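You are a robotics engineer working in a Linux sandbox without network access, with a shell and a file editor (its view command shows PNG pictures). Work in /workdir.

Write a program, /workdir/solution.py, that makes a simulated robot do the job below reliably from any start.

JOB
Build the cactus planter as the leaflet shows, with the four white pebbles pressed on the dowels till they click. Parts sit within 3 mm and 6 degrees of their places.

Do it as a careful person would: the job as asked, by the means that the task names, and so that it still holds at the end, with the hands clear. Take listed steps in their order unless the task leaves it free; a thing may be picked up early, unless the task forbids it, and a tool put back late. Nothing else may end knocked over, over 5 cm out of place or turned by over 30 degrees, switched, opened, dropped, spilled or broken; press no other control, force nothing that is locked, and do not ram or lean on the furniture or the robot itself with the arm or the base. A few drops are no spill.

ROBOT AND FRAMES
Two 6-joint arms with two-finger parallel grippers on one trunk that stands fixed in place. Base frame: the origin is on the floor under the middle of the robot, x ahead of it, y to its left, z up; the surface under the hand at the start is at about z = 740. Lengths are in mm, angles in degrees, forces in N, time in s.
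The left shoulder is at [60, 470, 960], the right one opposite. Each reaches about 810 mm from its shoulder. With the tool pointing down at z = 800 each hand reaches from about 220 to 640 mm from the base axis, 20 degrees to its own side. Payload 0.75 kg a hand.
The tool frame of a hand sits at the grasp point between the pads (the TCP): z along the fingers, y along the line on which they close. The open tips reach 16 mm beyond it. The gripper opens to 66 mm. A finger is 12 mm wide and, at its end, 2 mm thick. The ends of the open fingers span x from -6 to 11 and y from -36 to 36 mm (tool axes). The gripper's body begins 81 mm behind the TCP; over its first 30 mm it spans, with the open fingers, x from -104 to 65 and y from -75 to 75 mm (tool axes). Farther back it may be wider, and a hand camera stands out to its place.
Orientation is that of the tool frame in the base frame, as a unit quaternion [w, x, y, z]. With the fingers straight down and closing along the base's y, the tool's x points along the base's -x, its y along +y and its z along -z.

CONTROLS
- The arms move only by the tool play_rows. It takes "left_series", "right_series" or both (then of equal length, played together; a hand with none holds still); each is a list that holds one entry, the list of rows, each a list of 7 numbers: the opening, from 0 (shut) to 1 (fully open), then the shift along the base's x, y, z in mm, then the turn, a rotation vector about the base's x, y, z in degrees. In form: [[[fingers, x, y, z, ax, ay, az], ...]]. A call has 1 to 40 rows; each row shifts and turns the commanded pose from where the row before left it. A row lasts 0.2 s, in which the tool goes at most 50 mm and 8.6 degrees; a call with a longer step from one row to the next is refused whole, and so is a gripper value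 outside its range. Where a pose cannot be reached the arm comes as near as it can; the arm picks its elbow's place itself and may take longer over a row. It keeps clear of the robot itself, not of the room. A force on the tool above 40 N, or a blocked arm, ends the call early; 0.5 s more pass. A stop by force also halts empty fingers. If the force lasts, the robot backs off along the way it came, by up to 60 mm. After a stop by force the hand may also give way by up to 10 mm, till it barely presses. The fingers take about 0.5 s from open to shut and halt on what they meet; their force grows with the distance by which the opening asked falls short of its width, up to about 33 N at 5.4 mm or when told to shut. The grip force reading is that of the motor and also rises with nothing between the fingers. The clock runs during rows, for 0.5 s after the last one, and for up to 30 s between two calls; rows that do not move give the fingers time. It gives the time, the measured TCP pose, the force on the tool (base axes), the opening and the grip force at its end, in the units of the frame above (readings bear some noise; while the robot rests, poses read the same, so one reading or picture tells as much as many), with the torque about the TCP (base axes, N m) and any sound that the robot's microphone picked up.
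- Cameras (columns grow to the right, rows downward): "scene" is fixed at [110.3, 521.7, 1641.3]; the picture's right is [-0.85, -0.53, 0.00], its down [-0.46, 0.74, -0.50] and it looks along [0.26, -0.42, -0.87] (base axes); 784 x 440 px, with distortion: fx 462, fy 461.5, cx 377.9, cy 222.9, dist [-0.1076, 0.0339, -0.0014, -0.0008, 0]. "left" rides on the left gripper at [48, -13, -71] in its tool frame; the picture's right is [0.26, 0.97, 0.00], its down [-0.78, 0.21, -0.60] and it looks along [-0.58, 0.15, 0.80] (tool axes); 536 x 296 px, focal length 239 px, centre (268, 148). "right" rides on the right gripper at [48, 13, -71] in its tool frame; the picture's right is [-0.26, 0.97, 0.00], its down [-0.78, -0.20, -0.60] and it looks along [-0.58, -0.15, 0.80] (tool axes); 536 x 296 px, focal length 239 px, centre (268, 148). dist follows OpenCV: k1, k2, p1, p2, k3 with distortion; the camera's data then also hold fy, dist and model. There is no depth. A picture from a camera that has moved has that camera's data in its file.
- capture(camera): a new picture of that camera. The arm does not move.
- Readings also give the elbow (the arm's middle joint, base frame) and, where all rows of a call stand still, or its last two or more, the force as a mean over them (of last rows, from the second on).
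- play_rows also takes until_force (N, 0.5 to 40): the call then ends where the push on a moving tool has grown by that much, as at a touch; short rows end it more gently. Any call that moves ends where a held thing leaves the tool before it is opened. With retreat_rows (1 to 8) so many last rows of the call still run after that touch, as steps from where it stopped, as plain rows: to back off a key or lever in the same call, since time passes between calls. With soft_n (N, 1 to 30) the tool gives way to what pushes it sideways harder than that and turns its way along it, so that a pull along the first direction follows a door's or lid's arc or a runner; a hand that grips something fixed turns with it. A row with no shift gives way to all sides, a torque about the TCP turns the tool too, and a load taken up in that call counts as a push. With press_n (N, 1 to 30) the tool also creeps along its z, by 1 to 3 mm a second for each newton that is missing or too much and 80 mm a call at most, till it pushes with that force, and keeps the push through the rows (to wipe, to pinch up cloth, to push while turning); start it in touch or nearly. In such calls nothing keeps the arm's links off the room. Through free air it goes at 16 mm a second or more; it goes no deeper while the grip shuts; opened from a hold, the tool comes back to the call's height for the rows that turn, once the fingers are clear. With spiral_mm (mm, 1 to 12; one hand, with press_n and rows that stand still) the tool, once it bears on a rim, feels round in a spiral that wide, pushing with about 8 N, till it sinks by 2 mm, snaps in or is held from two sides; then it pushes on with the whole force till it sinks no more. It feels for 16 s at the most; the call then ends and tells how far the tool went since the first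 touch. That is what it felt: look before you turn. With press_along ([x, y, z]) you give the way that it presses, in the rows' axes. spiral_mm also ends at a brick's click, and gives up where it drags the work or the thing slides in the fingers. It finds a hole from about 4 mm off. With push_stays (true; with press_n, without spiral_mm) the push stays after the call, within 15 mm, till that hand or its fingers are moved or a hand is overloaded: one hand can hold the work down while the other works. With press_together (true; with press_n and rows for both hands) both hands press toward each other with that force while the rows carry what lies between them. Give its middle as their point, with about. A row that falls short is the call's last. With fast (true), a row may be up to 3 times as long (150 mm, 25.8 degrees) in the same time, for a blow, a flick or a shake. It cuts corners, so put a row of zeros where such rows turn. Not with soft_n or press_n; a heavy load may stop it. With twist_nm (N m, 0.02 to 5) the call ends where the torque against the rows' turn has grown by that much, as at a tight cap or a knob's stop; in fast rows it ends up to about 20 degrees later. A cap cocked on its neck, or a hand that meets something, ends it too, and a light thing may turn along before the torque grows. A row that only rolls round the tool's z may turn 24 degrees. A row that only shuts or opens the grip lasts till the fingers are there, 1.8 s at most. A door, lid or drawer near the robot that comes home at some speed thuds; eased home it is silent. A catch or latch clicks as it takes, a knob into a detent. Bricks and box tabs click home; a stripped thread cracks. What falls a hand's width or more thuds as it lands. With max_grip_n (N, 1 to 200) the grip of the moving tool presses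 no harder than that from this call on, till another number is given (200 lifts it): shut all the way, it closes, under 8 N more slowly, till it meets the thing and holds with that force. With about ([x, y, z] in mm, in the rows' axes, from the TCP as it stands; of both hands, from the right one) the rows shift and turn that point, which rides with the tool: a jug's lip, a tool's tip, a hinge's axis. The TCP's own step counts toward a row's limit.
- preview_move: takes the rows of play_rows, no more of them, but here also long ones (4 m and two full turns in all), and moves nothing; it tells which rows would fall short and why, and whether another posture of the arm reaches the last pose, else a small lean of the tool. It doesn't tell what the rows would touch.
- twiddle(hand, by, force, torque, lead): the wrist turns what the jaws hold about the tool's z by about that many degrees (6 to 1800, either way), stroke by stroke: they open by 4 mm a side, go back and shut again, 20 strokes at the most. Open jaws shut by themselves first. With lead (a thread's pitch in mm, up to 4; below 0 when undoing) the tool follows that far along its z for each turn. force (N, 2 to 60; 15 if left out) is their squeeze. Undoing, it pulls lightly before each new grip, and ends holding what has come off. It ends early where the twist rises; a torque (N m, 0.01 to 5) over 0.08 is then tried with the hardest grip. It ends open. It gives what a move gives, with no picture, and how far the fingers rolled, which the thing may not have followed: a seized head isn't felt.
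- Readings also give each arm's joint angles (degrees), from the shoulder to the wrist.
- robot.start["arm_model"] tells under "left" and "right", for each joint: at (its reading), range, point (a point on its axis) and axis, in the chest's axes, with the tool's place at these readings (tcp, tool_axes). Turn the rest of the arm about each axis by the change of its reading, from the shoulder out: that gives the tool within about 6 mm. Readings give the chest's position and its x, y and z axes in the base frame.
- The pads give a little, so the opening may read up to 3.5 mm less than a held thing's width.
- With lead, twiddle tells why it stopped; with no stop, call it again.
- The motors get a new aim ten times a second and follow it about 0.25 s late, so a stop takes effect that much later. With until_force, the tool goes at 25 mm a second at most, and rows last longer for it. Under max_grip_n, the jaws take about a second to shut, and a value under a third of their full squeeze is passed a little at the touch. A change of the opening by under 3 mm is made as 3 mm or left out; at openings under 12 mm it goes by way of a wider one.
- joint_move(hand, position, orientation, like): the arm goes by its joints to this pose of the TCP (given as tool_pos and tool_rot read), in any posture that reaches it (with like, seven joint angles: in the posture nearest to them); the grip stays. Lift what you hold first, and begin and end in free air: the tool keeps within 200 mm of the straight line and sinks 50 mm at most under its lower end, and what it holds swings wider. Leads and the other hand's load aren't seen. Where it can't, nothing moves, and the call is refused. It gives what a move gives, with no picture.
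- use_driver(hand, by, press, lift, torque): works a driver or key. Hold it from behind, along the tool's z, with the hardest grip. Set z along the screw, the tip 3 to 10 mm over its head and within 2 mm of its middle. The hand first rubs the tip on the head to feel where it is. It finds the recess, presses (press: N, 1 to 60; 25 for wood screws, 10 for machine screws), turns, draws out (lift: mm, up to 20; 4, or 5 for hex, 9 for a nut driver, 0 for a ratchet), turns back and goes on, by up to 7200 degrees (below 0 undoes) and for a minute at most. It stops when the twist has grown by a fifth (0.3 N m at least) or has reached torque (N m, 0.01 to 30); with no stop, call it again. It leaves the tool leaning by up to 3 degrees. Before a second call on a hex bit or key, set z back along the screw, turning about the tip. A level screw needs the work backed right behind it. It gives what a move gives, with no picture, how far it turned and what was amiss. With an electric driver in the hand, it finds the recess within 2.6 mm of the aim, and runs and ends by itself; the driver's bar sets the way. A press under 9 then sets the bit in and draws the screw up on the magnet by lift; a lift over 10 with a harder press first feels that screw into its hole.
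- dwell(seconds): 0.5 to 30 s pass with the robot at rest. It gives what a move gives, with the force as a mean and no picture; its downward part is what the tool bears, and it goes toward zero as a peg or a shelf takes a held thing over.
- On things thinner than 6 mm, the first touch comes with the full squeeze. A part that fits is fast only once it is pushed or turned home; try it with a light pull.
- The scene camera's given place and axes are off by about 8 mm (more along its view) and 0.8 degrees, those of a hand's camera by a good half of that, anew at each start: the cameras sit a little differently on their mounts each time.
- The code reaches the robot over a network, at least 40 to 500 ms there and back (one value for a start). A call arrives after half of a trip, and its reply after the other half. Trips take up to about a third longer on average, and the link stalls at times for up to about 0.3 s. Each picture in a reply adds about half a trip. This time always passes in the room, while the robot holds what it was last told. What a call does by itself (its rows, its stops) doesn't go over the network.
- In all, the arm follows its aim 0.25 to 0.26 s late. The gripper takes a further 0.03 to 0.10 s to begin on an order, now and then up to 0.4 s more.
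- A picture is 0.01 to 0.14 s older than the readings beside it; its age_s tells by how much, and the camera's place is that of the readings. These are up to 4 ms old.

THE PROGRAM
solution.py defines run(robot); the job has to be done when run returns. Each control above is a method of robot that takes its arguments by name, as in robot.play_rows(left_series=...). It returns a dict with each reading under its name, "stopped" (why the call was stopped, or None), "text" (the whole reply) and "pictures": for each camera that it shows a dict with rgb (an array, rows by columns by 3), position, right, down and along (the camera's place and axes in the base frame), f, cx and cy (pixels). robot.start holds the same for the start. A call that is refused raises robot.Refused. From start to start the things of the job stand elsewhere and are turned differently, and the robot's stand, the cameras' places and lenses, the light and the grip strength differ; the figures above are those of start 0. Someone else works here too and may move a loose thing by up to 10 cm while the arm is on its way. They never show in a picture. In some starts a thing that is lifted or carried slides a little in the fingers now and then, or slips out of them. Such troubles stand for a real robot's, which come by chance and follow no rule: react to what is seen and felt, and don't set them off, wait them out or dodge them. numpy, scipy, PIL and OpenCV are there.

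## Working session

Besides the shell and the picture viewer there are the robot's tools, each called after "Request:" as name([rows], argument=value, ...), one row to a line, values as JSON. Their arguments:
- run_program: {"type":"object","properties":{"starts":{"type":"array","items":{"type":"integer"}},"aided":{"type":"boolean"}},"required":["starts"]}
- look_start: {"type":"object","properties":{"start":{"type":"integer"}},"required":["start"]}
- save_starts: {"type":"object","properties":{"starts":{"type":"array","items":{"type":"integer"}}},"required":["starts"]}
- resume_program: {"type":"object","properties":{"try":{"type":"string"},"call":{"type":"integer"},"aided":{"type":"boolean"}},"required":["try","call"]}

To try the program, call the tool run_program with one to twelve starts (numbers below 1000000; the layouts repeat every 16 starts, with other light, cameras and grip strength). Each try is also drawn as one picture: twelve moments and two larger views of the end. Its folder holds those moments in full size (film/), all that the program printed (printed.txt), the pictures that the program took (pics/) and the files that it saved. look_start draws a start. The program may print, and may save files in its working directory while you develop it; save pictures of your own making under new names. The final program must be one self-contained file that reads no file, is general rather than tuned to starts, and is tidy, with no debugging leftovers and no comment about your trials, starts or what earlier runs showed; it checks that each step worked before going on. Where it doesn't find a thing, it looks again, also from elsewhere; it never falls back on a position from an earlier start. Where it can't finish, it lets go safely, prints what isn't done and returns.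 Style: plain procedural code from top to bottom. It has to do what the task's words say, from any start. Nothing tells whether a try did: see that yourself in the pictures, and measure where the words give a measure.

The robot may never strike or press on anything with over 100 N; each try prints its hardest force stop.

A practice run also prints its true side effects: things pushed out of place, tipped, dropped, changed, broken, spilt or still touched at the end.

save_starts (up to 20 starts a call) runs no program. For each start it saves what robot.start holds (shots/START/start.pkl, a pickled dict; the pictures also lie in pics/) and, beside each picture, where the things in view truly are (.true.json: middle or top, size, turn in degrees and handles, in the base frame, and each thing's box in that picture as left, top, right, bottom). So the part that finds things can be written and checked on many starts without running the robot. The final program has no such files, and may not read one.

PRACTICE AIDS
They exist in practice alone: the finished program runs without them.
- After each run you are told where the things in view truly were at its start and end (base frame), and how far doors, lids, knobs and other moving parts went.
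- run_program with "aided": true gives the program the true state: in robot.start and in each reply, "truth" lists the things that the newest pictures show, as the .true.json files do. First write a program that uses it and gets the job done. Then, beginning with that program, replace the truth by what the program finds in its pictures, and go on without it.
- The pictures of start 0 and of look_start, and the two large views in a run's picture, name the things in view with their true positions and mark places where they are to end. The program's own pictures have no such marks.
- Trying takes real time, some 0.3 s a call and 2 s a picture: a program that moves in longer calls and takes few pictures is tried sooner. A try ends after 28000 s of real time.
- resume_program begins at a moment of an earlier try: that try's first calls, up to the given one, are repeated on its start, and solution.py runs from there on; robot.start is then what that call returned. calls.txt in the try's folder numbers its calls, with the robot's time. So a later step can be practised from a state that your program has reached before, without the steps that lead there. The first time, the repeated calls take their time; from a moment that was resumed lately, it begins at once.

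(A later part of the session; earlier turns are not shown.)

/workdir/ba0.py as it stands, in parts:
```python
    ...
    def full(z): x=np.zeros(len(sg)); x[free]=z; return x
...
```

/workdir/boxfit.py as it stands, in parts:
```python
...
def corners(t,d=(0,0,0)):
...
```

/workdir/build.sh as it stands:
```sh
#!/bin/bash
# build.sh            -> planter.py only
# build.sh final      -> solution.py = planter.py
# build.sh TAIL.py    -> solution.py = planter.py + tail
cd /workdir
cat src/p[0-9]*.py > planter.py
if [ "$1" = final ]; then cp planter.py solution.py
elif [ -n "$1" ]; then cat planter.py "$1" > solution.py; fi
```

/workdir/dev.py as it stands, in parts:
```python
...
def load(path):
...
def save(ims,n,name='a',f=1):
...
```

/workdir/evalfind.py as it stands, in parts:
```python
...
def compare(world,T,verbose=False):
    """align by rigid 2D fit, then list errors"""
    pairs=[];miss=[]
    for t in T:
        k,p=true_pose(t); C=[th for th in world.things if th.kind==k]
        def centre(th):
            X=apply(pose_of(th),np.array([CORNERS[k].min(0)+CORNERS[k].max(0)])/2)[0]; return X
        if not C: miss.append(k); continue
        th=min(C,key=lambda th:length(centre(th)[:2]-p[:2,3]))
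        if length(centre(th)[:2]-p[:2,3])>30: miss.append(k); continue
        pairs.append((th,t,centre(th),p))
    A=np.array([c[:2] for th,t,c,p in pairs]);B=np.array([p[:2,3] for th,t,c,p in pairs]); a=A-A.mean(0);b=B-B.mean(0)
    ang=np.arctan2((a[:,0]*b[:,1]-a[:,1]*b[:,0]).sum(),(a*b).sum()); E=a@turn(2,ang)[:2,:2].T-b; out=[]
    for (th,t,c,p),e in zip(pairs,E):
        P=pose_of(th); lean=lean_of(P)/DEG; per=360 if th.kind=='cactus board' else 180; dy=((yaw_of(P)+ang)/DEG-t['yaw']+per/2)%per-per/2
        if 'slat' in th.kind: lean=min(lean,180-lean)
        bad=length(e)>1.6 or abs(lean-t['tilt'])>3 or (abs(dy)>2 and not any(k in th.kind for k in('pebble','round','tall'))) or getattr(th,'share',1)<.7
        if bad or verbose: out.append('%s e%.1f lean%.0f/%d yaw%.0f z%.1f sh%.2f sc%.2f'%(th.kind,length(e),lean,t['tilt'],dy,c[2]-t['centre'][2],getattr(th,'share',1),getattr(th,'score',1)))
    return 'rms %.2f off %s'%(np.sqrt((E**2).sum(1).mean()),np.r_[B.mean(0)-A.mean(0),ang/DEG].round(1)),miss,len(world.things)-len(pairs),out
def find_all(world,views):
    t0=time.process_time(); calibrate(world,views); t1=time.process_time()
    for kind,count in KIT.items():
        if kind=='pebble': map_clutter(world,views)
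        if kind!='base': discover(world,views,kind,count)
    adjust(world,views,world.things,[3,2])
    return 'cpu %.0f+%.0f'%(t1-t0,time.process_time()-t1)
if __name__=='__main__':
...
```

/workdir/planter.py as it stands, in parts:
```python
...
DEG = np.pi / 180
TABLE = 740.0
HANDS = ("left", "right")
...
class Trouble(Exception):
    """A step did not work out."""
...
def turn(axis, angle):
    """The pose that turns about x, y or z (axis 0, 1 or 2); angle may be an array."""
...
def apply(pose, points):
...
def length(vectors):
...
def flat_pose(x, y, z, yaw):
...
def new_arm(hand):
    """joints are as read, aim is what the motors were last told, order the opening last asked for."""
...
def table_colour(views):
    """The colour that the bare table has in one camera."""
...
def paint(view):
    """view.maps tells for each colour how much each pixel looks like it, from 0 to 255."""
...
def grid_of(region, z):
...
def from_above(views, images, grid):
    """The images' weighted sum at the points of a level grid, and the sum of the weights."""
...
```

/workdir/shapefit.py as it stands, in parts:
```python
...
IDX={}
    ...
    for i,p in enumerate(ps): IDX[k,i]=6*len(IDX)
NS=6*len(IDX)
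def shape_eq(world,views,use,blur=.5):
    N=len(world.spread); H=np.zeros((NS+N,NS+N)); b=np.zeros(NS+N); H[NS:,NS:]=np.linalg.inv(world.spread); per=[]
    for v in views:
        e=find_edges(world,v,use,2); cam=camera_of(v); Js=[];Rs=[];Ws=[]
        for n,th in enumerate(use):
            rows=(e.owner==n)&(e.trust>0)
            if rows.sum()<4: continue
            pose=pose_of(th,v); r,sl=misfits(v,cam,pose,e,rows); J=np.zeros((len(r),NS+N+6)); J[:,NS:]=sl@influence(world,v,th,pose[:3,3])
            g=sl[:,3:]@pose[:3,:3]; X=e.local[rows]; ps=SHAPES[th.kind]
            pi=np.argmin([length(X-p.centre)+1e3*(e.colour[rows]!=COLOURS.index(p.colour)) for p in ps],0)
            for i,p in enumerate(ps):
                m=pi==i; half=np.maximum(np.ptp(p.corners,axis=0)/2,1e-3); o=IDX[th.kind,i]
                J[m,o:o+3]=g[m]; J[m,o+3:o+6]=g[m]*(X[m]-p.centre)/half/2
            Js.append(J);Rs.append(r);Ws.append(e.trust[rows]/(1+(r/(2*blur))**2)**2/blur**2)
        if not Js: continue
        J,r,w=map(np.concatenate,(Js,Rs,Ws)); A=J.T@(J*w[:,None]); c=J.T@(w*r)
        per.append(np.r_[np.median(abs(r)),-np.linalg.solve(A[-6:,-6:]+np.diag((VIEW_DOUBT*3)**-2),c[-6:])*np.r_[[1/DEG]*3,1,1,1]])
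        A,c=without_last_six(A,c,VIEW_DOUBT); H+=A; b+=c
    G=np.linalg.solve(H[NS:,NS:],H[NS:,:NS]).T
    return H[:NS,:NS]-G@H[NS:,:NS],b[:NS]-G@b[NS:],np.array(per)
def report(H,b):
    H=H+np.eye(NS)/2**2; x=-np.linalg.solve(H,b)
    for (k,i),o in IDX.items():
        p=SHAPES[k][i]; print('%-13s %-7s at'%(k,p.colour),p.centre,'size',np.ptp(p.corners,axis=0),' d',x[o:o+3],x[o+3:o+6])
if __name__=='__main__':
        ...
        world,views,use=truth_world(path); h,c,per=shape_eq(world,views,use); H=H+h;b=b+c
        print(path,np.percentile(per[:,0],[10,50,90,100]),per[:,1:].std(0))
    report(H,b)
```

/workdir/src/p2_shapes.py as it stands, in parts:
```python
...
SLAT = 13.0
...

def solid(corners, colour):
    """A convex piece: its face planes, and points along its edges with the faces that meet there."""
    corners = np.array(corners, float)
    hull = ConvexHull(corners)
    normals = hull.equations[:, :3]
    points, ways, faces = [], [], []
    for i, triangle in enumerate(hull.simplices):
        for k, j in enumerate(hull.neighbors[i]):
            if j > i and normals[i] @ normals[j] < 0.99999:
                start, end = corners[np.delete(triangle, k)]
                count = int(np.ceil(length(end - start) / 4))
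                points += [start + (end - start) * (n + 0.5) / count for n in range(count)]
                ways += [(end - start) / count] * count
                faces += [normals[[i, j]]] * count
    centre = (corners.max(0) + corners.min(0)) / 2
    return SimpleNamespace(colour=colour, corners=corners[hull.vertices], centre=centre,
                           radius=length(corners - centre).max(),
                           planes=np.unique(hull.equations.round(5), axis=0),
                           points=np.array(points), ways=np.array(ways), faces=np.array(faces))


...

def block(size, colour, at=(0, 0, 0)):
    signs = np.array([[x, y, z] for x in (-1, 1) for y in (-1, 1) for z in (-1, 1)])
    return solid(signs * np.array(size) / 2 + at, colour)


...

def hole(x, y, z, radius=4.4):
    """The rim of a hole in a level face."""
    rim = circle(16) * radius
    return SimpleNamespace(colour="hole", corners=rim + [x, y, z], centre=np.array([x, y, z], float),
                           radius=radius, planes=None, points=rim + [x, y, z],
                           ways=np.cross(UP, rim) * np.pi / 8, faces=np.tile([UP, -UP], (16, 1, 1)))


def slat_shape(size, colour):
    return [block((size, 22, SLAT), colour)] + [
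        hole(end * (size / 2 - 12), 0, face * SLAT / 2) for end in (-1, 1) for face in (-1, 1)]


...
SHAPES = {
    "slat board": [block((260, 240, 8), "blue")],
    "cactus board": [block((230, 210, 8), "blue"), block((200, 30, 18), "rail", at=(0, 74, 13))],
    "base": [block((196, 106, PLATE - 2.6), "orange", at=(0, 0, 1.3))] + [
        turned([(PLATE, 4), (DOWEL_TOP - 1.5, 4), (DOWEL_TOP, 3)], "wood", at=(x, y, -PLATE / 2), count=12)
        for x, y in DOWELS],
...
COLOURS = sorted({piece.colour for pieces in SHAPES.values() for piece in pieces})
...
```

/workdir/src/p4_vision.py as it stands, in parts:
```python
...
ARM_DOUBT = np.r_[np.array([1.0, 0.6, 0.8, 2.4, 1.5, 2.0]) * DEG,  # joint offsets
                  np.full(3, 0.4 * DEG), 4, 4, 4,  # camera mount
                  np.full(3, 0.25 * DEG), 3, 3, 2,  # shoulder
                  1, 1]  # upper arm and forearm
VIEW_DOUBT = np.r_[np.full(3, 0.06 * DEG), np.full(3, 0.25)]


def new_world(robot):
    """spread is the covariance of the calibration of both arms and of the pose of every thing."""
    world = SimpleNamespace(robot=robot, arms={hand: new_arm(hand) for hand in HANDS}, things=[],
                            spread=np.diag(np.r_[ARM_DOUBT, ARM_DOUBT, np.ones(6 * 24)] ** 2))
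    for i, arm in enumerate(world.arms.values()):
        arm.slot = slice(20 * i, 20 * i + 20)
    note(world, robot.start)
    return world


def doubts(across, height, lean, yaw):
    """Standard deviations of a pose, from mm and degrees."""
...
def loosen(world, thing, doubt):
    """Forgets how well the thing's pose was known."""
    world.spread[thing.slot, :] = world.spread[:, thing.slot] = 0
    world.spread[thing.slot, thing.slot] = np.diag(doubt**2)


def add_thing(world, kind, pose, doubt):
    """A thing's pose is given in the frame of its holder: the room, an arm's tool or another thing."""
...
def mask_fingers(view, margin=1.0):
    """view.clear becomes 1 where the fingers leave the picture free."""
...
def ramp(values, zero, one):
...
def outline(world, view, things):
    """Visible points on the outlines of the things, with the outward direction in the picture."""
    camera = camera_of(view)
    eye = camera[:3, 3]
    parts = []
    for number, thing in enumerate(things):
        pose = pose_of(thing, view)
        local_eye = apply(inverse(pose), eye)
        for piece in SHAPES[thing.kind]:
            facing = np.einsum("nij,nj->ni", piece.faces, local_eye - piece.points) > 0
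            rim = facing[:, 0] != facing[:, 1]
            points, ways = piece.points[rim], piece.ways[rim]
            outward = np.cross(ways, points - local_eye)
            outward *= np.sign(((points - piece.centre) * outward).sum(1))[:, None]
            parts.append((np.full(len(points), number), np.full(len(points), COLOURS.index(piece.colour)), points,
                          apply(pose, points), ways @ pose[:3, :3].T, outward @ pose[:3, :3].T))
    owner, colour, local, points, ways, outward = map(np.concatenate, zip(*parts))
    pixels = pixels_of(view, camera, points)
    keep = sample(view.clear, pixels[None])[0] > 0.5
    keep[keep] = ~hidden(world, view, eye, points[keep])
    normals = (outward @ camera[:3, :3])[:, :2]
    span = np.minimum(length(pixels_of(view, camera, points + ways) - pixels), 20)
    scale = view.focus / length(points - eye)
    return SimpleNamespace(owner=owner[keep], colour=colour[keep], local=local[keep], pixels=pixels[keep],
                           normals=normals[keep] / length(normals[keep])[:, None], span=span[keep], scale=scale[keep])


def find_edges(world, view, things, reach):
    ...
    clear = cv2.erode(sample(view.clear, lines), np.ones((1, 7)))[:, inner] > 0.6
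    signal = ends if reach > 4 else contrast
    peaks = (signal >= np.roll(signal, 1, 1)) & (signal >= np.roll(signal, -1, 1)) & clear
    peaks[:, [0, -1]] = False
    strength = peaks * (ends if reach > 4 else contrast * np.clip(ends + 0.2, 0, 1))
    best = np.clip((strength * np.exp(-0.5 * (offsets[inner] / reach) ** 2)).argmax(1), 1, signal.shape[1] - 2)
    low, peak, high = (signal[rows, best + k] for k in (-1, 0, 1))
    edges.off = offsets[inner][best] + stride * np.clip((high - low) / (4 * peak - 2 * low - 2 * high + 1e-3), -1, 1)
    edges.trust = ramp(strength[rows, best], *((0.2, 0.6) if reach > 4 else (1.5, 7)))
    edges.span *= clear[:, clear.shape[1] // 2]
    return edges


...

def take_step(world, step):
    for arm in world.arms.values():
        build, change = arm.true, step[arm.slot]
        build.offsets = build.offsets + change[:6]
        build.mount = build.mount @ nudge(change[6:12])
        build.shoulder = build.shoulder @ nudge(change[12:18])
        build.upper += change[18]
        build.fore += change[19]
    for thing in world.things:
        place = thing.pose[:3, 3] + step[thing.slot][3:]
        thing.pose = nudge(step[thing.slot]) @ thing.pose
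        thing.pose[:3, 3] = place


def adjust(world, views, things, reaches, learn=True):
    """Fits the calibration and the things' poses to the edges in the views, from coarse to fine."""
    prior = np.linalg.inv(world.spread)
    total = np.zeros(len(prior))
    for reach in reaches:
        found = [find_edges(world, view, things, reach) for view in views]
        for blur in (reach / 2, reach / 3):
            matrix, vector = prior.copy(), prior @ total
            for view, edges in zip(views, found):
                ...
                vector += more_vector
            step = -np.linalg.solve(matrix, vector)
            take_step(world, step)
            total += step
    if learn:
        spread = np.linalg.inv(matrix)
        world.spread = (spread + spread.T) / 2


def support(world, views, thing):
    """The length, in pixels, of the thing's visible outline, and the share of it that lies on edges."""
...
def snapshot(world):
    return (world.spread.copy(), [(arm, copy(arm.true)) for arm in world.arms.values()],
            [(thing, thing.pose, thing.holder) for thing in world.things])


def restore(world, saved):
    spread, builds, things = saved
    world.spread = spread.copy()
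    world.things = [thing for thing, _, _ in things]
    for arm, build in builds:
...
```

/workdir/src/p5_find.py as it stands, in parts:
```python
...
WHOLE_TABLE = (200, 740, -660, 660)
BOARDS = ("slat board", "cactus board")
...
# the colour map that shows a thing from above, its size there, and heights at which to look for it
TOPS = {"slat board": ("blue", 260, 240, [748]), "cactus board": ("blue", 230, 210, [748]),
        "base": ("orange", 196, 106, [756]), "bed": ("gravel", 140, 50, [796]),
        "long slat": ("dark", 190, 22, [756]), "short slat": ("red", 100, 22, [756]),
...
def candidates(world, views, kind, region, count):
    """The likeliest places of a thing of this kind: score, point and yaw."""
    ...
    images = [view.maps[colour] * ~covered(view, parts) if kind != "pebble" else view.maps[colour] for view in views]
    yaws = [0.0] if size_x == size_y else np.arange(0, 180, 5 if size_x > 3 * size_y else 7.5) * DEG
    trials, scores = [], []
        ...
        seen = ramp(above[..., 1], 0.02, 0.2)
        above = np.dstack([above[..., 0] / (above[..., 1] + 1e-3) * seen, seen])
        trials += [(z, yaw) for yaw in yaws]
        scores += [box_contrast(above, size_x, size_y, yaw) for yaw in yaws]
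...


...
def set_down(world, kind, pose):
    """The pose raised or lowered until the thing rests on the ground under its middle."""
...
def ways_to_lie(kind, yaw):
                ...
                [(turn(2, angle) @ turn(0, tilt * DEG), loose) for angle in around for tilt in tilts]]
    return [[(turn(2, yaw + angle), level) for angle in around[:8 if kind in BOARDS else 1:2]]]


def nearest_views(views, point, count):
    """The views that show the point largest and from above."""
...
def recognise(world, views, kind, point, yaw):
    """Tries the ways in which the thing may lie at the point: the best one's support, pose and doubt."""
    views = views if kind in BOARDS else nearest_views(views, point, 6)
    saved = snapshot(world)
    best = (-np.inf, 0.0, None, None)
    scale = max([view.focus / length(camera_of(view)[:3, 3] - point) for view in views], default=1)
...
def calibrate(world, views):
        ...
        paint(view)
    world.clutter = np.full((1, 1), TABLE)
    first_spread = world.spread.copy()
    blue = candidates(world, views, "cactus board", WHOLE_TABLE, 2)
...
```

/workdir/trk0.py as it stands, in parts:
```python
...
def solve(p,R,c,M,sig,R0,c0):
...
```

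View /workdir/v/a.png

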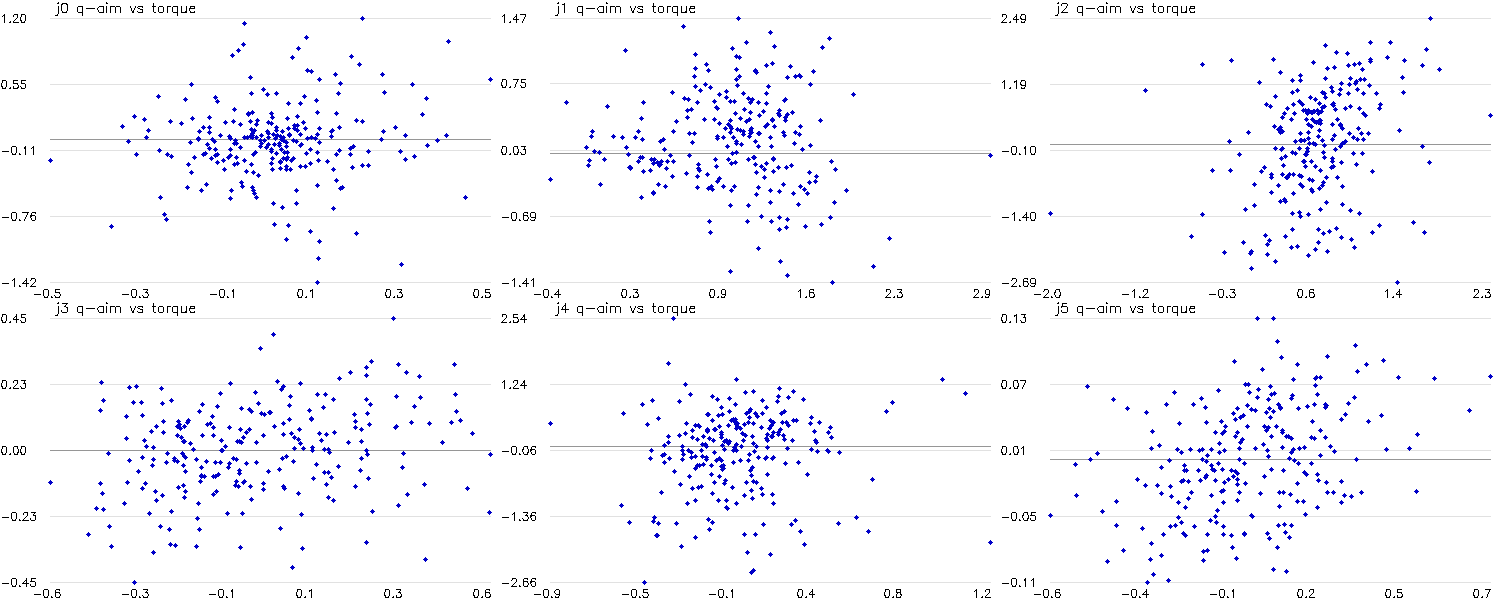

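```bash
cd /workdir && python - <<'EOF'
import re
s=open('src/p4_vision.py').read()
s=s.replace('''    """spread is the covariance of the calibration of both arms and of the pose of every thing."""
    world = SimpleNamespace(robot=robot, arms={hand: new_arm(hand) for hand in HANDS}, things=[],
                            spread=np.diag(np.r_[ARM_DOUBT, ARM_DOUBT, np.ones(6 * 24)] ** 2))
''','''    """The unknowns are both arms' calibration and every thing's pose.

    spread is their covariance, drift how far they have been moved since it was last updated."""
    doubt = np.r_[ARM_DOUBT, ARM_DOUBT, np.ones(6 * 22)]
    world = SimpleNamespace(robot=robot, arms={hand: new_arm(hand) for hand in HANDS}, things=[],
                            spread=np.diag(doubt**2), drift=np.zeros(len(doubt)), clutter=np.full((1, 1), TABLE))
''')
s=s.replace('''    world.spread[thing.slot, :] = world.spread[:, thing.slot] = 0
''','''    world.spread[thing.slot, :] = world.spread[:, thing.slot] = world.drift[thing.slot] = 0
''')
s=s.replace('''def take_step(world, step):
''','''def take_step(world, step):
    world.drift += step
''')
s=s.replace('''    total = np.zeros(len(prior))
''','').replace("prior @ total","prior @ world.drift").replace('''            step = -np.linalg.solve(matrix, vector)
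            take_step(world, step)
            total += step
''','''            take_step(world, -np.linalg.solve(matrix, vector))
''').replace('''        world.spread = (spread + spread.T) / 2
''','''        world.spread = (spread + spread.T) / 2
        world.drift[:] = 0
''')
s=s.replace("return (world.spread.copy(), [(arm","return (world.spread.copy(), world.drift.copy(), [(arm").replace('''    spread, builds, things = saved
    world.spread = spread.copy()
''','''    spread, drift, builds, things = saved
    world.spread, world.drift = spread.copy(), drift.copy()
''')
s=s.replace('''np.full(3, 0.25 * DEG), 3, 3, 2,  # shoulder
                  1, 1]''','''np.full(3, 0.25 * DEG), 4, 3, 2,  # shoulder
                  1, 1]''')
open('src/p4_vision.py','w').write(s)
s=open('src/p5_find.py').read()
i=s.index("    world.clutter = np.full((1, 1), TABLE)\n    first_spread")
s=s[:i]+'''    blue = sorted(candidates(world, views, "cactus board", WHOLE_TABLE, 2), key=lambda found: -found[1][1])
    orange = candidates(world, views, "base", WHOLE_TABLE, 1)
    if len(blue) < 2 or not orange:
        raise Trouble("the boards and the base are not all to be seen")
    blank, trials = snapshot(world), []
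    for quarters in ((1, 1), (0, 1), (1, 0), (0, 0)):
        restore(world, blank)
        yaws = [(yaw / DEG + 45) % 90 - 45 - 90 * quarter for (_, _, yaw), quarter in zip(blue, quarters)]
        for kind, (_, point, _), yaw in zip((*BOARDS, "base"), blue + orange, (*yaws, orange[0][2] / DEG)):
            add_thing(world, kind, set_down(world, kind, flat_pose(*point, yaw * DEG)), doubts(20, 0.05, 0.02, 10))
        adjust(world, views, world.things, [50, 40, 30, 24, 18, 14, 10, 7, 5, 3], learn=False)
        trials.append((min(support(world, views, thing)[1] for thing in world.things), snapshot(world)))
        if trials[-1][0] > 0.7:
            break
    restore(world, max(trials, key=lambda trial: trial[0])[1])
    for view in views:
        mask_fingers(view)
    board = world.things[1]
    ways, shares = (board.pose, board.pose @ turn(2, np.pi)), []
    for board.pose in ways:
        shares.append(support(world, views, board)[1])
    board.pose = ways[np.argmax(shares)]
    adjust(world, views, world.things, [3, 2], learn=False)
    world.trials = [round(t[0], 2) for t in trials], np.round(shares, 2)
'''
s=s.replace('''    views = views if kind in BOARDS else nearest_views(views, point, 6)
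    saved = snapshot(world)
''','''    views = nearest_views(views, point, 6)
    saved = snapshot(world)
''').replace('''    return [[(turn(2, yaw + angle), level) for angle in around[:8 if kind in BOARDS else 1:2]]]''','''    return [[(turn(2, yaw), level)]]''')
s=s.replace('''    adjust(world, views, world.things, [3, 2], learn=False)
    world.trials''','''    adjust(world, views, world.things, [3, 2])
    world.trials''')
open('src/p5_find.py','w').write(s)
s=open('evalfind.py').read()
s=s.replace("return 'cpu %.0f+%.0f'%(t1-t0,time.process_time()-t1)","return 'cpu %.0f+%.0f'%(t1-t0,time.process_time()-t1)+str(world.trials)")
s=s.replace("adjust(world,views,world.things,[3,2])","adjust(world,views,world.things[3:],[3,2])")
open('evalfind.py','w').write(s)
EOF
./build.sh; cat > ev.sh <<'EOF'
#!/bin/bash
cd /workdir; (python evalfind.py 32 33 34 35 36 37 38 39 > v/e1.txt 2>&1 & python evalfind.py 40 41 42 43 44 45 46 47 > v/e2.txt 2>&1; wait); cat v/e1.txt v/e2.txt
EOF
chmod +x ev.sh; sed -i "s/bad=length(e)>1.6 or abs(lean-t\['tilt'\])>3/bad=length(e)>1.8 or abs(lean-t['tilt'])>6/; s/getattr(th,'share',1)<.7/getattr(th,'share',1)<.56/; s/(abs(dy)>2 and/(abs(dy)>5 and/" evalfind.py; ./ev.sh
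```

```text
32 cpu 3+8([np.float64(0.83)], array([0.84, 0.6 ])) rms 1.51 off [-4.8 -1.3  0. ] [] 0 ['long slat e2.3 lean2/0 yaw-0 z-0.2 sh0.99 sc0.85', 'long slat e2.7 lean2/0 yaw-0 z-0.1 sh0.99 sc0.86', 'pebble e0.2 lean88/0 yaw-55 z-0.1 sh0.74 sc0.48', 'pebble e1.6 lean95/0 yaw40 z0.8 sh0.76 sc0.46', 'pebble e2.1 lean0/0 yaw33 z-0.2 sh0.77 sc0.48']
33 cpu 3+7([np.float64(0.86)], array([0.85, 0.58])) rms 2.69 off [ 2.8 -0.9  0. ] [] 0 ['bed e9.5 lean0/0 yaw0 z-0.8 sh0.53 sc0.49', 'round cactus e1.9 lean0/0 yaw-14 z-0.3 sh0.88 sc0.76', 'flat cactus e2.3 lean0/0 yaw1 z-0.1 sh0.86 sc0.36', 'pebble e2.0 lean0/0 yaw23 z-0.2 sh0.94 sc0.40', 'pebble e1.9 lean0/0 yaw-20 z0.0 sh0.85 sc0.53']
34 cpu 7+8([np.float64(0.53), np.float64(0.33), np.float64(0.22), np.float64(0.22)], array([0.76, 0.56])) rms 1.82 off [-6.7 -0.1  0.3] ['slat board'] 1 ['long slat e2.2 lean2/0 yaw0 z-2.4 sh0.88 sc0.87', 'long slat e2.7 lean5/0 yaw0 z-1.8 sh0.96 sc0.87', 'short slat e2.6 lean11/9 yaw0 z-1.4 sh0.97 sc0.85', 'round cactus e3.1 lean0/0 yaw26 z-0.0 sh0.89 sc0.71', 'pebble e2.0 lean0/0 yaw89 z-0.5 sh0.68 sc0.31']
35 cpu 3+8([np.float64(0.84)], array([0.83, 0.57])) rms 1.42 off [-4.8 -2.4 -0.2] [] 0 ['long slat e1.9 lean2/0 yaw0 z0.0 sh1.00 sc0.90', 'tall cactus e3.0 lean0/0 yaw0 z0.4 sh0.82 sc0.50']
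36 cpu 3+8([np.float64(0.86)], array([0.86, 0.61])) rms 1.52 off [-4.1  0.3  0.3] [] 0 ['long slat e2.1 lean4/0 yaw-0 z0.4 sh0.98 sc0.84', 'round cactus e2.3 lean0/0 yaw-4 z-0.5 sh0.84 sc0.69', 'flat cactus e1.9 lean0/0 yaw1 z-0.4 sh0.88 sc0.36', 'pebble e1.9 lean89/0 yaw-14 z0.7 sh0.70 sc0.52', 'pebble e1.8 lean90/0 yaw41 z1.1 sh0.74 sc0.50']
37 cpu 7+9([np.float64(0.48), np.float64(0.33), np.float64(0.22), np.float64(0.24)], array([0.78, 0.59])) rms 2.02 off [-3.2 -2.  -0.4] ['slat board'] 1 ['long slat e2.0 lean2/0 yaw0 z-1.5 sh0.94 sc0.78', 'long slat e2.4 lean1/0 yaw0 z-2.2 sh0.97 sc0.79', 'long slat e2.7 lean4/0 yaw0 z-1.7 sh0.98 sc0.78', 'short slat e3.2 lean3/0 yaw-0 z-1.8 sh0.87 sc0.72', 'flat cactus e2.4 lean0/0 yaw1 z-0.3 sh0.81 sc0.52', 'pebble e3.4 lean0/0 yaw1 z-0.2 sh0.71 sc0.51', 'pebble e2.2 lean0/0 yaw-19 z0.3 sh0.75 sc0.50', 'pebble e2.7 lean0/0 yaw69 z-0.4 sh0.71 sc0.49', 'pebble e0.6 lean94/0 yaw18 z-0.4 sh0.53 sc0.46']
38 cpu 3+8([np.float64(0.81)], array([0.83, 0.58])) rms 2.13 off [-4.   1.5  0.2] [] 0 ['long slat e2.6 lean6/0 yaw-0 z-0.4 sh0.98 sc0.91', 'long slat e3.1 lean5/0 yaw-0 z-0.2 sh0.98 sc0.88', 'short slat e3.1 lean14/15 yaw1 z-1.7 sh0.93 sc0.86', 'short slat e2.7 lean5/0 yaw-0 z-0.4 sh0.96 sc0.79', 'bed e2.6 lean1/0 yaw0 z-1.1 sh0.62 sc0.64', 'tall cactus e2.9 lean0/0 yaw-1 z-0.1 sh0.72 sc0.56', 'pebble e2.4 lean92/9 yaw4 z-0.1 sh0.69 sc0.43', 'pebble e1.8 lean96/0 yaw-51 z-0.5 sh0.58 sc0.47', 'slat board e2.3 lean0/0 yaw-0 z0.0 sh1.00 sc1.00', 'cactus board e1.9 lean0/0 yaw0 z0.0 sh1.00 sc1.00']
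39 cpu 3+9([np.float64(0.8)], array([0.78, 0.54])) rms 2.08 off [-9.   4.2  0.2] [] 0 ['long slat e2.1 lean1/0 yaw0 z-0.6 sh0.94 sc0.76', 'long slat e2.3 lean2/0 yaw0 z-0.9 sh0.95 sc0.81', 'long slat e3.5 lean4/0 yaw0 z-0.9 sh0.97 sc0.80', 'short slat e2.6 lean1/0 yaw0 z-0.6 sh0.97 sc0.88', 'bed e1.9 lean0/0 yaw0 z-0.6 sh0.81 sc0.54', 'tall cactus e2.2 lean0/0 yaw-4 z0.7 sh0.82 sc0.58', 'pebble e1.9 lean0/0 yaw-34 z-0.3 sh0.74 sc0.46', 'pebble e2.1 lean0/0 yaw-9 z-0.3 sh0.82 sc0.47', 'pebble e2.9 lean0/0 yaw-15 z-0.2 sh0.75 sc0.49', 'slat board e2.5 lean0/0 yaw0 z0.0 sh1.00 sc1.00', 'cactus board e2.0 lean0/0 yaw0 z0.1 sh1.00 sc1.00']
40 cpu 3+9([np.float64(0.82)], array([0.82, 0.57])) rms 2.03 off [-2.5  3.4  0.4] [] 0 ['long slat e2.0 lean1/0 yaw-0 z-0.2 sh0.98 sc0.76', 'long slat e2.8 lean3/0 yaw-0 z-0.0 sh0.98 sc0.78', 'long slat e2.6 lean3/0 yaw-0 z0.0 sh0.99 sc0.80', 'short slat e3.7 lean4/0 yaw-0 z0.6 sh0.96 sc0.86', 'round cactus e3.1 lean0/0 yaw-79 z-0.5 sh0.76 sc0.65', 'tall cactus e1.9 lean0/0 yaw2 z0.1 sh0.80 sc0.55', 'pebble e2.4 lean0/0 yaw-89 z-0.2 sh0.74 sc0.47', 'pebble e2.8 lean0/0 yaw45 z-0.3 sh0.81 sc0.50']
41 cpu 3+8([np.float64(0.86)], array([0.87, 0.61])) rms 1.71 off [-7.5 -4.1 -0.5] [] 0 ['long slat e2.1 lean5/0 yaw0 z-0.3 sh0.98 sc0.91', 'long slat e2.6 lean4/0 yaw-0 z-0.2 sh0.95 sc0.83', 'short slat e2.1 lean0/0 yaw0 z-0.3 sh0.97 sc0.91', 'round cactus e2.4 lean0/0 yaw-2 z-0.6 sh0.82 sc0.52', 'pebble e2.5 lean0/0 yaw53 z-0.1 sh0.77 sc0.48', 'pebble e1.0 lean96/0 yaw-67 z-0.3 sh0.72 sc0.47', 'pebble e2.5 lean0/0 yaw-23 z-0.4 sh0.76 sc0.48', 'pebble e2.0 lean0/0 yaw-21 z-0.3 sh0.84 sc0.51']
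42 cpu 3+9([np.float64(0.81)], array([0.83, 0.55])) rms 2.09 off [-0.6 -2.  -0.2] [] 0 ['long slat e2.3 lean3/0 yaw0 z-0.6 sh0.95 sc0.78', 'long slat e3.1 lean7/0 yaw-0 z-0.9 sh0.96 sc0.91', 'long slat e2.7 lean8/0 yaw-0 z-0.7 sh0.88 sc0.79', 'short slat e1.9 lean0/0 yaw0 z-0.6 sh0.97 sc0.83', 'bed e2.2 lean1/0 yaw1 z-1.0 sh0.63 sc0.65', 'round cactus e3.0 lean0/0 yaw2 z-0.7 sh0.75 sc0.62', 'tall cactus e2.7 lean0/0 yaw-7 z0.1 sh0.75 sc0.60', 'flat cactus e3.1 lean0/0 yaw-3 z-1.0 sh0.60 sc0.37', 'slat board e3.1 lean0/0 yaw-0 z0.0 sh1.00 sc1.00']
43 cpu 3+9([np.float64(0.79)], array([0.8 , 0.55])) rms 1.49 off [-0.   2.6  0.1] [] 0 ['long slat e2.1 lean2/0 yaw0 z-0.5 sh0.99 sc0.86', 'long slat e2.6 lean0/0 yaw0 z-0.6 sh0.98 sc0.82', 'round cactus e2.1 lean0/0 yaw-14 z-0.6 sh0.78 sc0.78', 'pebble e0.9 lean88/0 yaw23 z1.0 sh0.61 sc0.45', 'pebble e2.2 lean0/0 yaw69 z0.3 sh0.75 sc0.46']
44 cpu 3+8([np.float64(0.82)], array([0.82, 0.54])) rms 1.75 off [-7.3  3.5  0.2] [] 0 ['long slat e2.2 lean1/0 yaw-0 z-0.7 sh0.89 sc0.81', 'long slat e2.8 lean2/0 yaw0 z-0.7 sh0.92 sc0.83', 'long slat e2.4 lean1/0 yaw0 z-1.3 sh0.97 sc0.82', 'short slat e1.8 lean10/8 yaw0 z-1.1 sh0.90 sc0.88', 'short slat e2.2 lean21/17 yaw-1 z-1.5 sh0.89 sc0.86', 'tall cactus e2.2 lean0/0 yaw10 z0.5 sh0.78 sc0.51', 'pebble e1.9 lean0/0 yaw-72 z-0.3 sh0.69 sc0.49']
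45 cpu 3+8([np.float64(0.81)], array([0.81, 0.59])) rms 2.29 off [-3.5 -3.  -0.5] [] 0 ['long slat e2.2 lean1/0 yaw0 z-0.4 sh0.93 sc0.71', 'long slat e3.0 lean2/0 yaw0 z-0.3 sh0.99 sc0.84', 'long slat e3.7 lean11/10 yaw-0 z-0.7 sh0.90 sc0.59', 'short slat e2.6 lean0/0 yaw0 z-0.4 sh0.98 sc0.78', 'bed e2.2 lean0/0 yaw-0 z-0.6 sh0.77 sc0.51', 'tall cactus e3.4 lean0/0 yaw-2 z0.3 sh0.77 sc0.49', 'pebble e1.1 lean90/0 yaw-74 z-0.6 sh0.67 sc0.50', 'pebble e2.4 lean0/0 yaw74 z-0.3 sh0.65 sc0.53', 'cactus board e1.9 lean0/0 yaw-0 z0.0 sh1.00 sc1.00', 'slat board e3.4 lean0/0 yaw-0 z0.0 sh1.00 sc1.00', 'flat cactus e2.3 lean0/0 yaw-4 z-0.9 sh0.76 sc0.35']
46 cpu 3+7([np.float64(0.83)], array([0.83, 0.6 ])) rms 1.72 off [-0.7  0.3 -0.1] [] 0 ['long slat e2.1 lean8/0 yaw0 z-1.3 sh0.94 sc0.85', 'long slat e2.7 lean2/0 yaw-0 z-0.9 sh0.95 sc0.84', 'short slat e3.7 lean1/0 yaw0 z-1.0 sh0.89 sc0.82', 'bed e2.2 lean0/0 yaw-0 z-0.3 sh0.84 sc0.56', 'tall cactus e1.8 lean0/0 yaw10 z0.2 sh0.85 sc0.56', 'flat cactus e2.0 lean0/0 yaw-2 z-0.1 sh0.87 sc0.39', 'pebble e1.3 lean89/0 yaw24 z1.2 sh0.72 sc0.49', 'pebble e2.1 lean0/0 yaw-84 z-0.0 sh0.89 sc0.39']
47 cpu 3+8([np.float64(0.79)], array([0.83, 0.58])) rms 2.02 off [-2.9 -1.5 -0. ] [] 0 ['long slat e2.8 lean3/0 yaw-0 z-0.7 sh0.97 sc0.85', 'long slat e4.1 lean13/10 yaw-0 z-1.3 sh0.83 sc0.73', 'short slat e1.8 lean1/0 yaw-0 z-0.9 sh0.96 sc0.89', 'short slat e2.0 lean28/25 yaw-1 z-1.8 sh0.96 sc0.86', 'flat cactus e2.8 lean0/0 yaw-1 z-0.5 sh0.81 sc0.34', 'pebble e3.3 lean0/0 yaw26 z-0.1 sh0.76 sc0.49', 'pebble e0.9 lean90/0 yaw-56 z0.3 sh0.66 sc0.50', 'slat board e2.2 lean0/0 yaw-0 z-0.0 sh1.00 sc1.00']
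```

```bash
cd /workdir && sed -i 's/H\[NS:,NS:\]=np.linalg.inv(world.spread); per=\[\]/H[NS:,NS:]=np.linalg.inv(world.spread); b[NS:]=H[NS:,NS:]@world.drift; per=[]/' shapefit.py && python shapefit.py | tail -33 | grep -v "d \[-0. -0. -0.\]" | cut -c1-22,60-140 | head -20
```

```text
runs/008_start47 [0.24 0.24 0.22]
slat board    blue    d [-0.08 -0.11  0.34] [-1.09 -0.95 -0.23]
cactus board  blue    d [-0.04  0.38  0.18] [-0.81 -0.51 -0.66]
cactus board  rail    ]  d [-0.05  0.97  0.42] [-0.53 -0.35  0.31]
base          orange  4.4]  d [-0.1  -0.    0.32] [-0.62 -0.55 -0.02]
base          wood    ]  d [-0.14 -0.06  0.78] [-0.07 -0.08 -1.05]
base          wood    50.]  d [-0.15 -0.01  0.81] [-0.05 -0.24 -1.06]
base          wood    50.]  d [-0.02 -0.05  0.76] [-0.05 -0.02 -1.12]
base          wood    50.]  d [-0.02  0.    0.83] [ 0.01 -0.13 -1.01]
long slat     dark    d [-0.01  0.08  0.25] [-0.73 -0.43 -1.09]
long slat     hole    0. ]  d [0.03 0.17 0.23] [-0.48 -0.46 -0.  ]
long slat     hole    ]  d [-0.11  0.13  0.18] [-0.48 -0.55 -0.  ]
short slat    red     d [-0.13 -0.03  0.25] [-0.57 -0.37 -0.92]
short slat    hole    0. ]  d [-0.1  -0.01  0.1 ] [-0.52 -0.42 -0.  ]
short slat    hole    ]  d [-0.15 -0.04  0.09] [-0.54 -0.48 -0.  ]
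pebble        white   d [-0.01  0.27  0.07] [ 0.09 -0.79  0.56]
bed           grey    d [ 0.06  0.02 -0.08] [-0.4  -0.51 -0.16]
bed           hole    ]  d [0.02 0.09 0.04] [-0.41 -0.33 -0.  ]
bed           hole    d [0.02 0.05 0.03] [-0.31 -0.32 -0.  ]
bed           hole    d [-0.06  0.02  0.04] [-0.3 -0.3 -0. ]
```

```bash
cd /workdir && python - <<'EOF'
s=open('src/p2_shapes.py').read()
s=s.replace('def solid(corners, colour):','def solid(corners, colour, rounding=0.0):').replace("SimpleNamespace(colour=colour, corners=corners[hull.vertices], centre=centre,","SimpleNamespace(colour=colour, corners=corners[hull.vertices], centre=centre, rounding=rounding,")
s=s.replace("return solid(signs * np.array(size) / 2 + at, colour)","return solid(signs * np.array(size) / 2 + at, colour, rounding=1.2)")
s=s.replace("radius=radius, planes=None,","radius=radius, rounding=0.0, planes=None,")
open('src/p2_shapes.py','w').write(s)
s=open('src/p4_vision.py').read()
s=s.replace('''            outward *= np.sign(((points - piece.centre) * outward).sum(1))[:, None]
''','''            outward *= (np.sign(((points - piece.centre) * outward).sum(1)) / length(outward))[:, None]
            points = points + piece.rounding * (outward - piece.faces[rim].sum(1))
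''')
open('src/p4_vision.py','w').write(s)
s=open('shapefit.py').read()
s=s.replace("NS=6*len(IDX)","NS=6*len(IDX)+2")
s=s.replace("            Js.append(J);Rs","""            J[:,NS-1]=np.where(e.colour[rows]==COLOURS.index('hole'),0,1)*[-1,1][th.kind in('pebble',)]*-1
            Js.append(J);Rs""")
s=s.replace("    for (k,i),o in IDX.items():\n        p=SHAPES[k][i]; print('%-13s %-7s at'%(k,p.colour),p.centre,'size',np.ptp(p.corners,axis=0),' d',x[o:o+3],x[o+3:o+6])","    print('px bias',x[-1])\n    for (k,i),o in IDX.items():\n        p=SHAPES[k][i]\n        if abs(x[o:o+6]).max()>.001: print('%-13s %-7s'%(k,p.colour),x[o:o+3],x[o+3:o+6])")
s=s.replace("        print(path,np.percentile(per[:,0],[10,50,90,100]),per[:,1:].std(0))\n","")
open('shapefit.py','w').write(s)
EOF
./build.sh; python shapefit.py
```

```text
px bias -0.11332894339485768
slat board    blue    [-0.1  -0.11  0.39] [-0.4  -0.28  0.86]
cactus board  blue    [-0.09  0.35  0.23] [-0.21  0.07  0.51]
cactus board  rail    [-0.1   0.95  0.44] [0.05 0.17 1.54]
base          orange  [-0.08 -0.    0.33] [-0.03 -0.    1.21]
base          wood    [-0.05 -0.02  0.88] [ 0.29  0.23 -0.77]
base          wood    [-0.06 -0.04  0.85] [ 0.31  0.08 -0.81]
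base          wood    [-0.08 -0.01  0.79] [ 0.25  0.28 -0.85]
base          wood    [-0.08 -0.03  0.87] [ 0.31  0.2  -0.77]
long slat     dark    [-0.01  0.04  0.3 ] [-0.08  0.09  0.04]
long slat     hole    [-0.04  0.13  0.28] [-0.49 -0.46 -0.  ]
long slat     hole    [-0.07  0.09  0.23] [-0.47 -0.54 -0.  ]
short slat    red     [-0.13 -0.03  0.25] [0.07 0.18 0.2 ]
short slat    hole    [-0.12 -0.01  0.14] [-0.5  -0.42 -0.  ]
short slat    hole    [-0.14 -0.04  0.13] [-0.54 -0.48 -0.  ]
pebble        white   [-0.    0.28  0.1 ] [-0.19 -1.06  0.27]
bed           grey    [ 0.05  0.01 -0.13] [0.29 0.1  0.51]
bed           hole    [-0.04  0.08  0.09] [-0.38 -0.32 -0.  ]
bed           hole    [-0.04  0.05  0.1 ] [-0.29 -0.31 -0.  ]
bed           hole    [-0.05  0.01  0.09] [-0.28 -0.29 -0.  ]
round cactus  lime    [ 0.1  -0.49 -0.79] [0.39 0.   0.95]
round cactus  wood    [ 0.37 -0.37  0.8 ] [ 0.4  0.5 -0.4]
round cactus  pink    [ 0.42 -0.37 -0.06] [ 0.51  0.53 -1.03]
tall cactus   green   [-0.53 -0.06 -0.17] [ 0.5  -0.14  2.39]
tall cactus   wood    [-0.73 -0.21  1.08] [ 0.51  0.53 -0.54]
flat cactus   teal    [-0.37 -0.09 -0.96] [ 0.56 -0.18  0.28]
flat cactus   wood    [-0.86 -0.17  0.87] [ 0.46  0.1  -0.43]
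flat cactus   yellow  [-0.87 -0.22 -0.2 ] [ 0.38  0.37 -0.63]
```

```bash
cd /workdir && python - <<'EOF'
s=open('src/p2_shapes.py').read()
s=s.replace("def block(size, colour, at=(0, 0, 0)):","def block(size, colour, at=(0, 0, 0), rounding=0.6):").replace("colour, rounding=1.2)","colour, rounding)")
s=s.replace("block((size, 22, SLAT), colour)","block((size, 22, SLAT), colour, rounding=1.2)").replace("def hole(x, y, z, radius=4.4)","def hole(x, y, z, radius=4.25)")
s=s.replace('at=(0, 74, 13))','at=(0, 74.5, 13))')
open('src/p2_shapes.py','w').write(s)
s=open('src/p4_vision.py').read()
s=s.replace('''    edges.trust = ramp(strength''','''    edges.off += GLARE * np.sign(change[rows, best].sum(1))
    edges.trust = ramp(strength''')
s=s.replace('''VIEW_DOUBT = np.r_[np.full(3, 0.06 * DEG), np.full(3, 0.25)]
''','''VIEW_DOUBT = np.r_[np.full(3, 0.06 * DEG), np.full(3, 0.25)]
GLARE = 0.12  # pixels by which the bright side of an edge spreads over the dark side
''')
open('src/p4_vision.py','w').write(s)
s=open('src/p5_find.py').read()
s=s.replace('''TOPS = {"slat board": ("blue", 260, 240, [748]), "cactus board": ("blue", 230, 210, [748]),
        "base"''','''TOPS = {"board": ("blue", 235, 235, [748]), "base"''')
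s=s.replace('''        above = np.dstack([above[..., 0] / (above[..., 1] + 1e-3) * seen, seen])
''','''        share = above[..., 0] / (above[..., 1] + 1e-3)
        if kind == "board":
            share = cv2.morphologyEx(share, cv2.MORPH_CLOSE, np.ones((15, 15)))
        above = np.dstack([share * seen, seen])
''')
s=s.replace("yaws = [0.0] if size_x == size_y else","yaws = [0.0] if size_x < 30 else").replace('candidates(world, views, "cactus board", WHOLE_TABLE, 2)','candidates(world, views, "board", WHOLE_TABLE, 2)')
s=s.replace("world.trials = [round(t[0], 2) for t in trials], np.round(shares, 2)","world.trials = np.round([t[0] for t in trials], 2)")
open('src/p5_find.py','w').write(s)
EOF
./build.sh; ./ev.sh
```

```text
32 cpu 6+8[0.17 0.16 0.15 0.16] rms 0.46 off [-2.2 -1.4 -0. ] ['slat board'] 1 ['pebble e0.1 lean94/0 yaw39 z1.2 sh0.73 sc0.46']
33 cpu 3+8[0.85] rms 3.62 off [ 3.8 -2.5 -0. ] [] 0 ['bed e14.3 lean0/0 yaw1 z-0.7 sh0.52 sc0.49', 'flat cactus e2.0 lean0/0 yaw2 z-0.0 sh0.83 sc0.35']
34 cpu 7+10[0.19 0.19 0.15 0.14] rms 1.11 off [-3.6  1.7  0.6] ['slat board', 'cactus board'] 2 ['tall cactus e1.2 lean0/1 yaw-20 z-8.3 sh0.55 sc0.50', 'pebble e1.9 lean97/0 yaw-39 z-0.2 sh0.53 sc0.47', 'pebble e1.3 lean92/0 yaw19 z-3.8 sh0.62 sc0.34', 'pebble e0.8 lean89/0 yaw-23 z-3.2 sh0.70 sc0.30']
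35 cpu 3+9[0.84] rms 0.88 off [-3.9 -3.  -0.3] [] 0 ['tall cactus e2.2 lean0/0 yaw4 z0.2 sh0.79 sc0.51', 'pebble e0.6 lean95/0 yaw-61 z0.5 sh0.69 sc0.49']
36 cpu 3+8[0.85] rms 0.68 off [-3.6  0.5  0.2] [] 0 ['pebble e0.7 lean95/0 yaw-21 z1.0 sh0.66 sc0.52']
37 cpu 3+9[0.78] rms 1.45 off [-1.9 -1.8 -0.4] [] 0 ['long slat e1.8 lean1/0 yaw0 z-0.1 sh0.95 sc0.80', 'short slat e1.8 lean0/0 yaw-0 z0.2 sh0.85 sc0.76', 'flat cactus e1.9 lean0/0 yaw0 z-0.4 sh0.76 sc0.50', 'pebble e2.9 lean84/0 yaw68 z0.6 sh0.65 sc0.50', 'pebble e1.8 lean0/0 yaw69 z-0.5 sh0.67 sc0.49', 'pebble e0.8 lean93/0 yaw19 z0.0 sh0.54 sc0.47']
38 cpu 3+8[0.8] rms 1.35 off [-3.1  0.9  0.1] [] 0 ['short slat e1.9 lean15/15 yaw0 z-0.6 sh0.92 sc0.86', 'bed e1.8 lean0/0 yaw-0 z-0.9 sh0.63 sc0.63', 'tall cactus e2.1 lean0/0 yaw4 z0.1 sh0.72 sc0.56', 'pebble e1.6 lean92/9 yaw2 z0.0 sh0.69 sc0.43', 'pebble e0.8 lean92/0 yaw-23 z-0.4 sh0.55 sc0.49', 'pebble e0.6 lean104/0 yaw82 z0.4 sh0.54 sc0.46']
39 cpu 3+9[0.79] rms 1.35 off [-8.7  3.   0.1] [] 0 ['long slat e2.1 lean1/0 yaw0 z-0.3 sh0.98 sc0.79', 'pebble e1.9 lean0/0 yaw-15 z-0.2 sh0.73 sc0.50', 'slat board e1.9 lean0/0 yaw0 z0.0 sh1.00 sc1.00']
40 cpu 3+9[0.82] rms 1.23 off [-2.3  2.6  0.3] [] 0 ['round cactus e2.3 lean0/0 yaw-79 z-0.5 sh0.76 sc0.65', 'pebble e1.9 lean0/0 yaw45 z-0.4 sh0.79 sc0.51']
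41 cpu 6+8[0.16 0.16 0.16 0.16] rms 3.18 off [-2.6 -2.7 -0.3] ['slat board'] 1 ['pebble e1.3 lean97/0 yaw61 z1.1 sh0.70 sc0.51', 'cactus board e12.0 lean0/0 yaw-90 z0.0 sh1.00 sc1.00']
42 cpu 3+10[0.8] rms 1.39 off [ 1.1 -2.5 -0.2] [] 0 ['round cactus e1.9 lean0/0 yaw3 z-0.8 sh0.77 sc0.61', 'flat cactus e2.2 lean0/0 yaw-3 z-0.9 sh0.70 sc0.39', 'pebble e0.9 lean91/0 yaw-50 z0.4 sh0.69 sc0.45', 'slat board e2.7 lean0/0 yaw-0 z0.0 sh1.00 sc1.00']
43 cpu 3+9[0.81] rms 0.69 off [ 0.7 -0.  -0. ] [] 0 ['pebble e0.5 lean92/0 yaw24 z0.5 sh0.62 sc0.45']
44 cpu 3+8[0.81] rms 0.89 off [-6.2  3.   0.2] [] 0 []
45 cpu 3+9[0.8] rms 1.56 off [-2.9 -2.2 -0.5] [] 0 ['long slat e2.0 lean1/0 yaw0 z0.4 sh0.96 sc0.83', 'long slat e2.2 lean9/10 yaw-0 z0.1 sh0.85 sc0.59', 'tall cactus e2.4 lean0/0 yaw-5 z0.4 sh0.77 sc0.49', 'slat board e2.8 lean0/0 yaw0 z0.1 sh1.00 sc1.00']
46 cpu 3+7[0.82] rms 0.92 off [-0.4 -0.2 -0.1] [] 0 ['short slat e2.1 lean2/0 yaw0 z-0.2 sh0.89 sc0.81', 'pebble e0.1 lean90/0 yaw24 z1.1 sh0.70 sc0.49']
47 cpu 3+9[0.78] rms 1.22 off [-2.1 -0.7  0. ] [] 0 ['long slat e2.5 lean9/10 yaw-0 z-0.3 sh0.77 sc0.72', 'flat cactus e1.8 lean0/0 yaw-0 z-0.5 sh0.78 sc0.33', 'pebble e2.2 lean0/0 yaw26 z-0.3 sh0.72 sc0.48']
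```

```bash
cd /workdir && cat > t.py <<'EOF'
from dev import *
ims=[]
for s in [32,34,41,37]:
    world,views,T=load(glob.glob(f'runs/00[78]_start{s}')[0])
    for v in views: mask_fingers(v,5)
    for arm in world.arms.values(): arm.table_colour=table_colour([v for v in views if v.arm is arm])
    for v in views: paint(v)
    g=grid_of(WHOLE_TABLE,748); a=from_above(views,[v.maps['blue'] for v in views],g); sh=a[...,0]/(a[...,1]+1e-3)
    im=cv2.cvtColor((np.clip(sh,0,1)*255).astype(np.uint8),cv2.COLOR_GRAY2BGR); im[...,2]=np.maximum(im[...,2],(1-ramp(a[...,1],.02,.2))*100)
    for sc,p,yaw in candidates(world,views,'board',WHOLE_TABLE,3):
        P=apply(flat_pose(*p,yaw),[[117,117,0],[117,-117,0],[-117,-117,0],[-117,117,0]]); cv2.polylines(im,[np.c_[(P[:,1]+660)/3,(P[:,0]-200)/3].astype(np.int32)],True,(0,255,0)); print(s,round(sc,2),p,yaw/DEG)
    ims.append(cv2.resize(im[::-1,::-1],None,fx=1.5,fy=1.5))
save(ims,2)
EOF
python t.py
```

```text
32 0.57 [ 407. -246.  748.] 0.0
32 0.57 [656. 609. 748.] 14.999999999999998
32 0.45 [377. 312. 748.] 14.999999999999998
34 0.54 [701. 567. 748.] 22.5
34 0.51 [449. 258. 748.] 0.0
34 0.5 [ 428. -285.  748.] 0.0
41 0.67 [ 452. -279.  748.] 0.0
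41 0.46 [704. 558. 748.] 14.999999999999998
41 0.46 [452. 270. 748.] 0.0
37 0.68 [ 461. -279.  748.] 0.0
37 0.52 [461. 231. 748.] 0.0
37 0.42 [716. 558. 748.] 14.999999999999998
```

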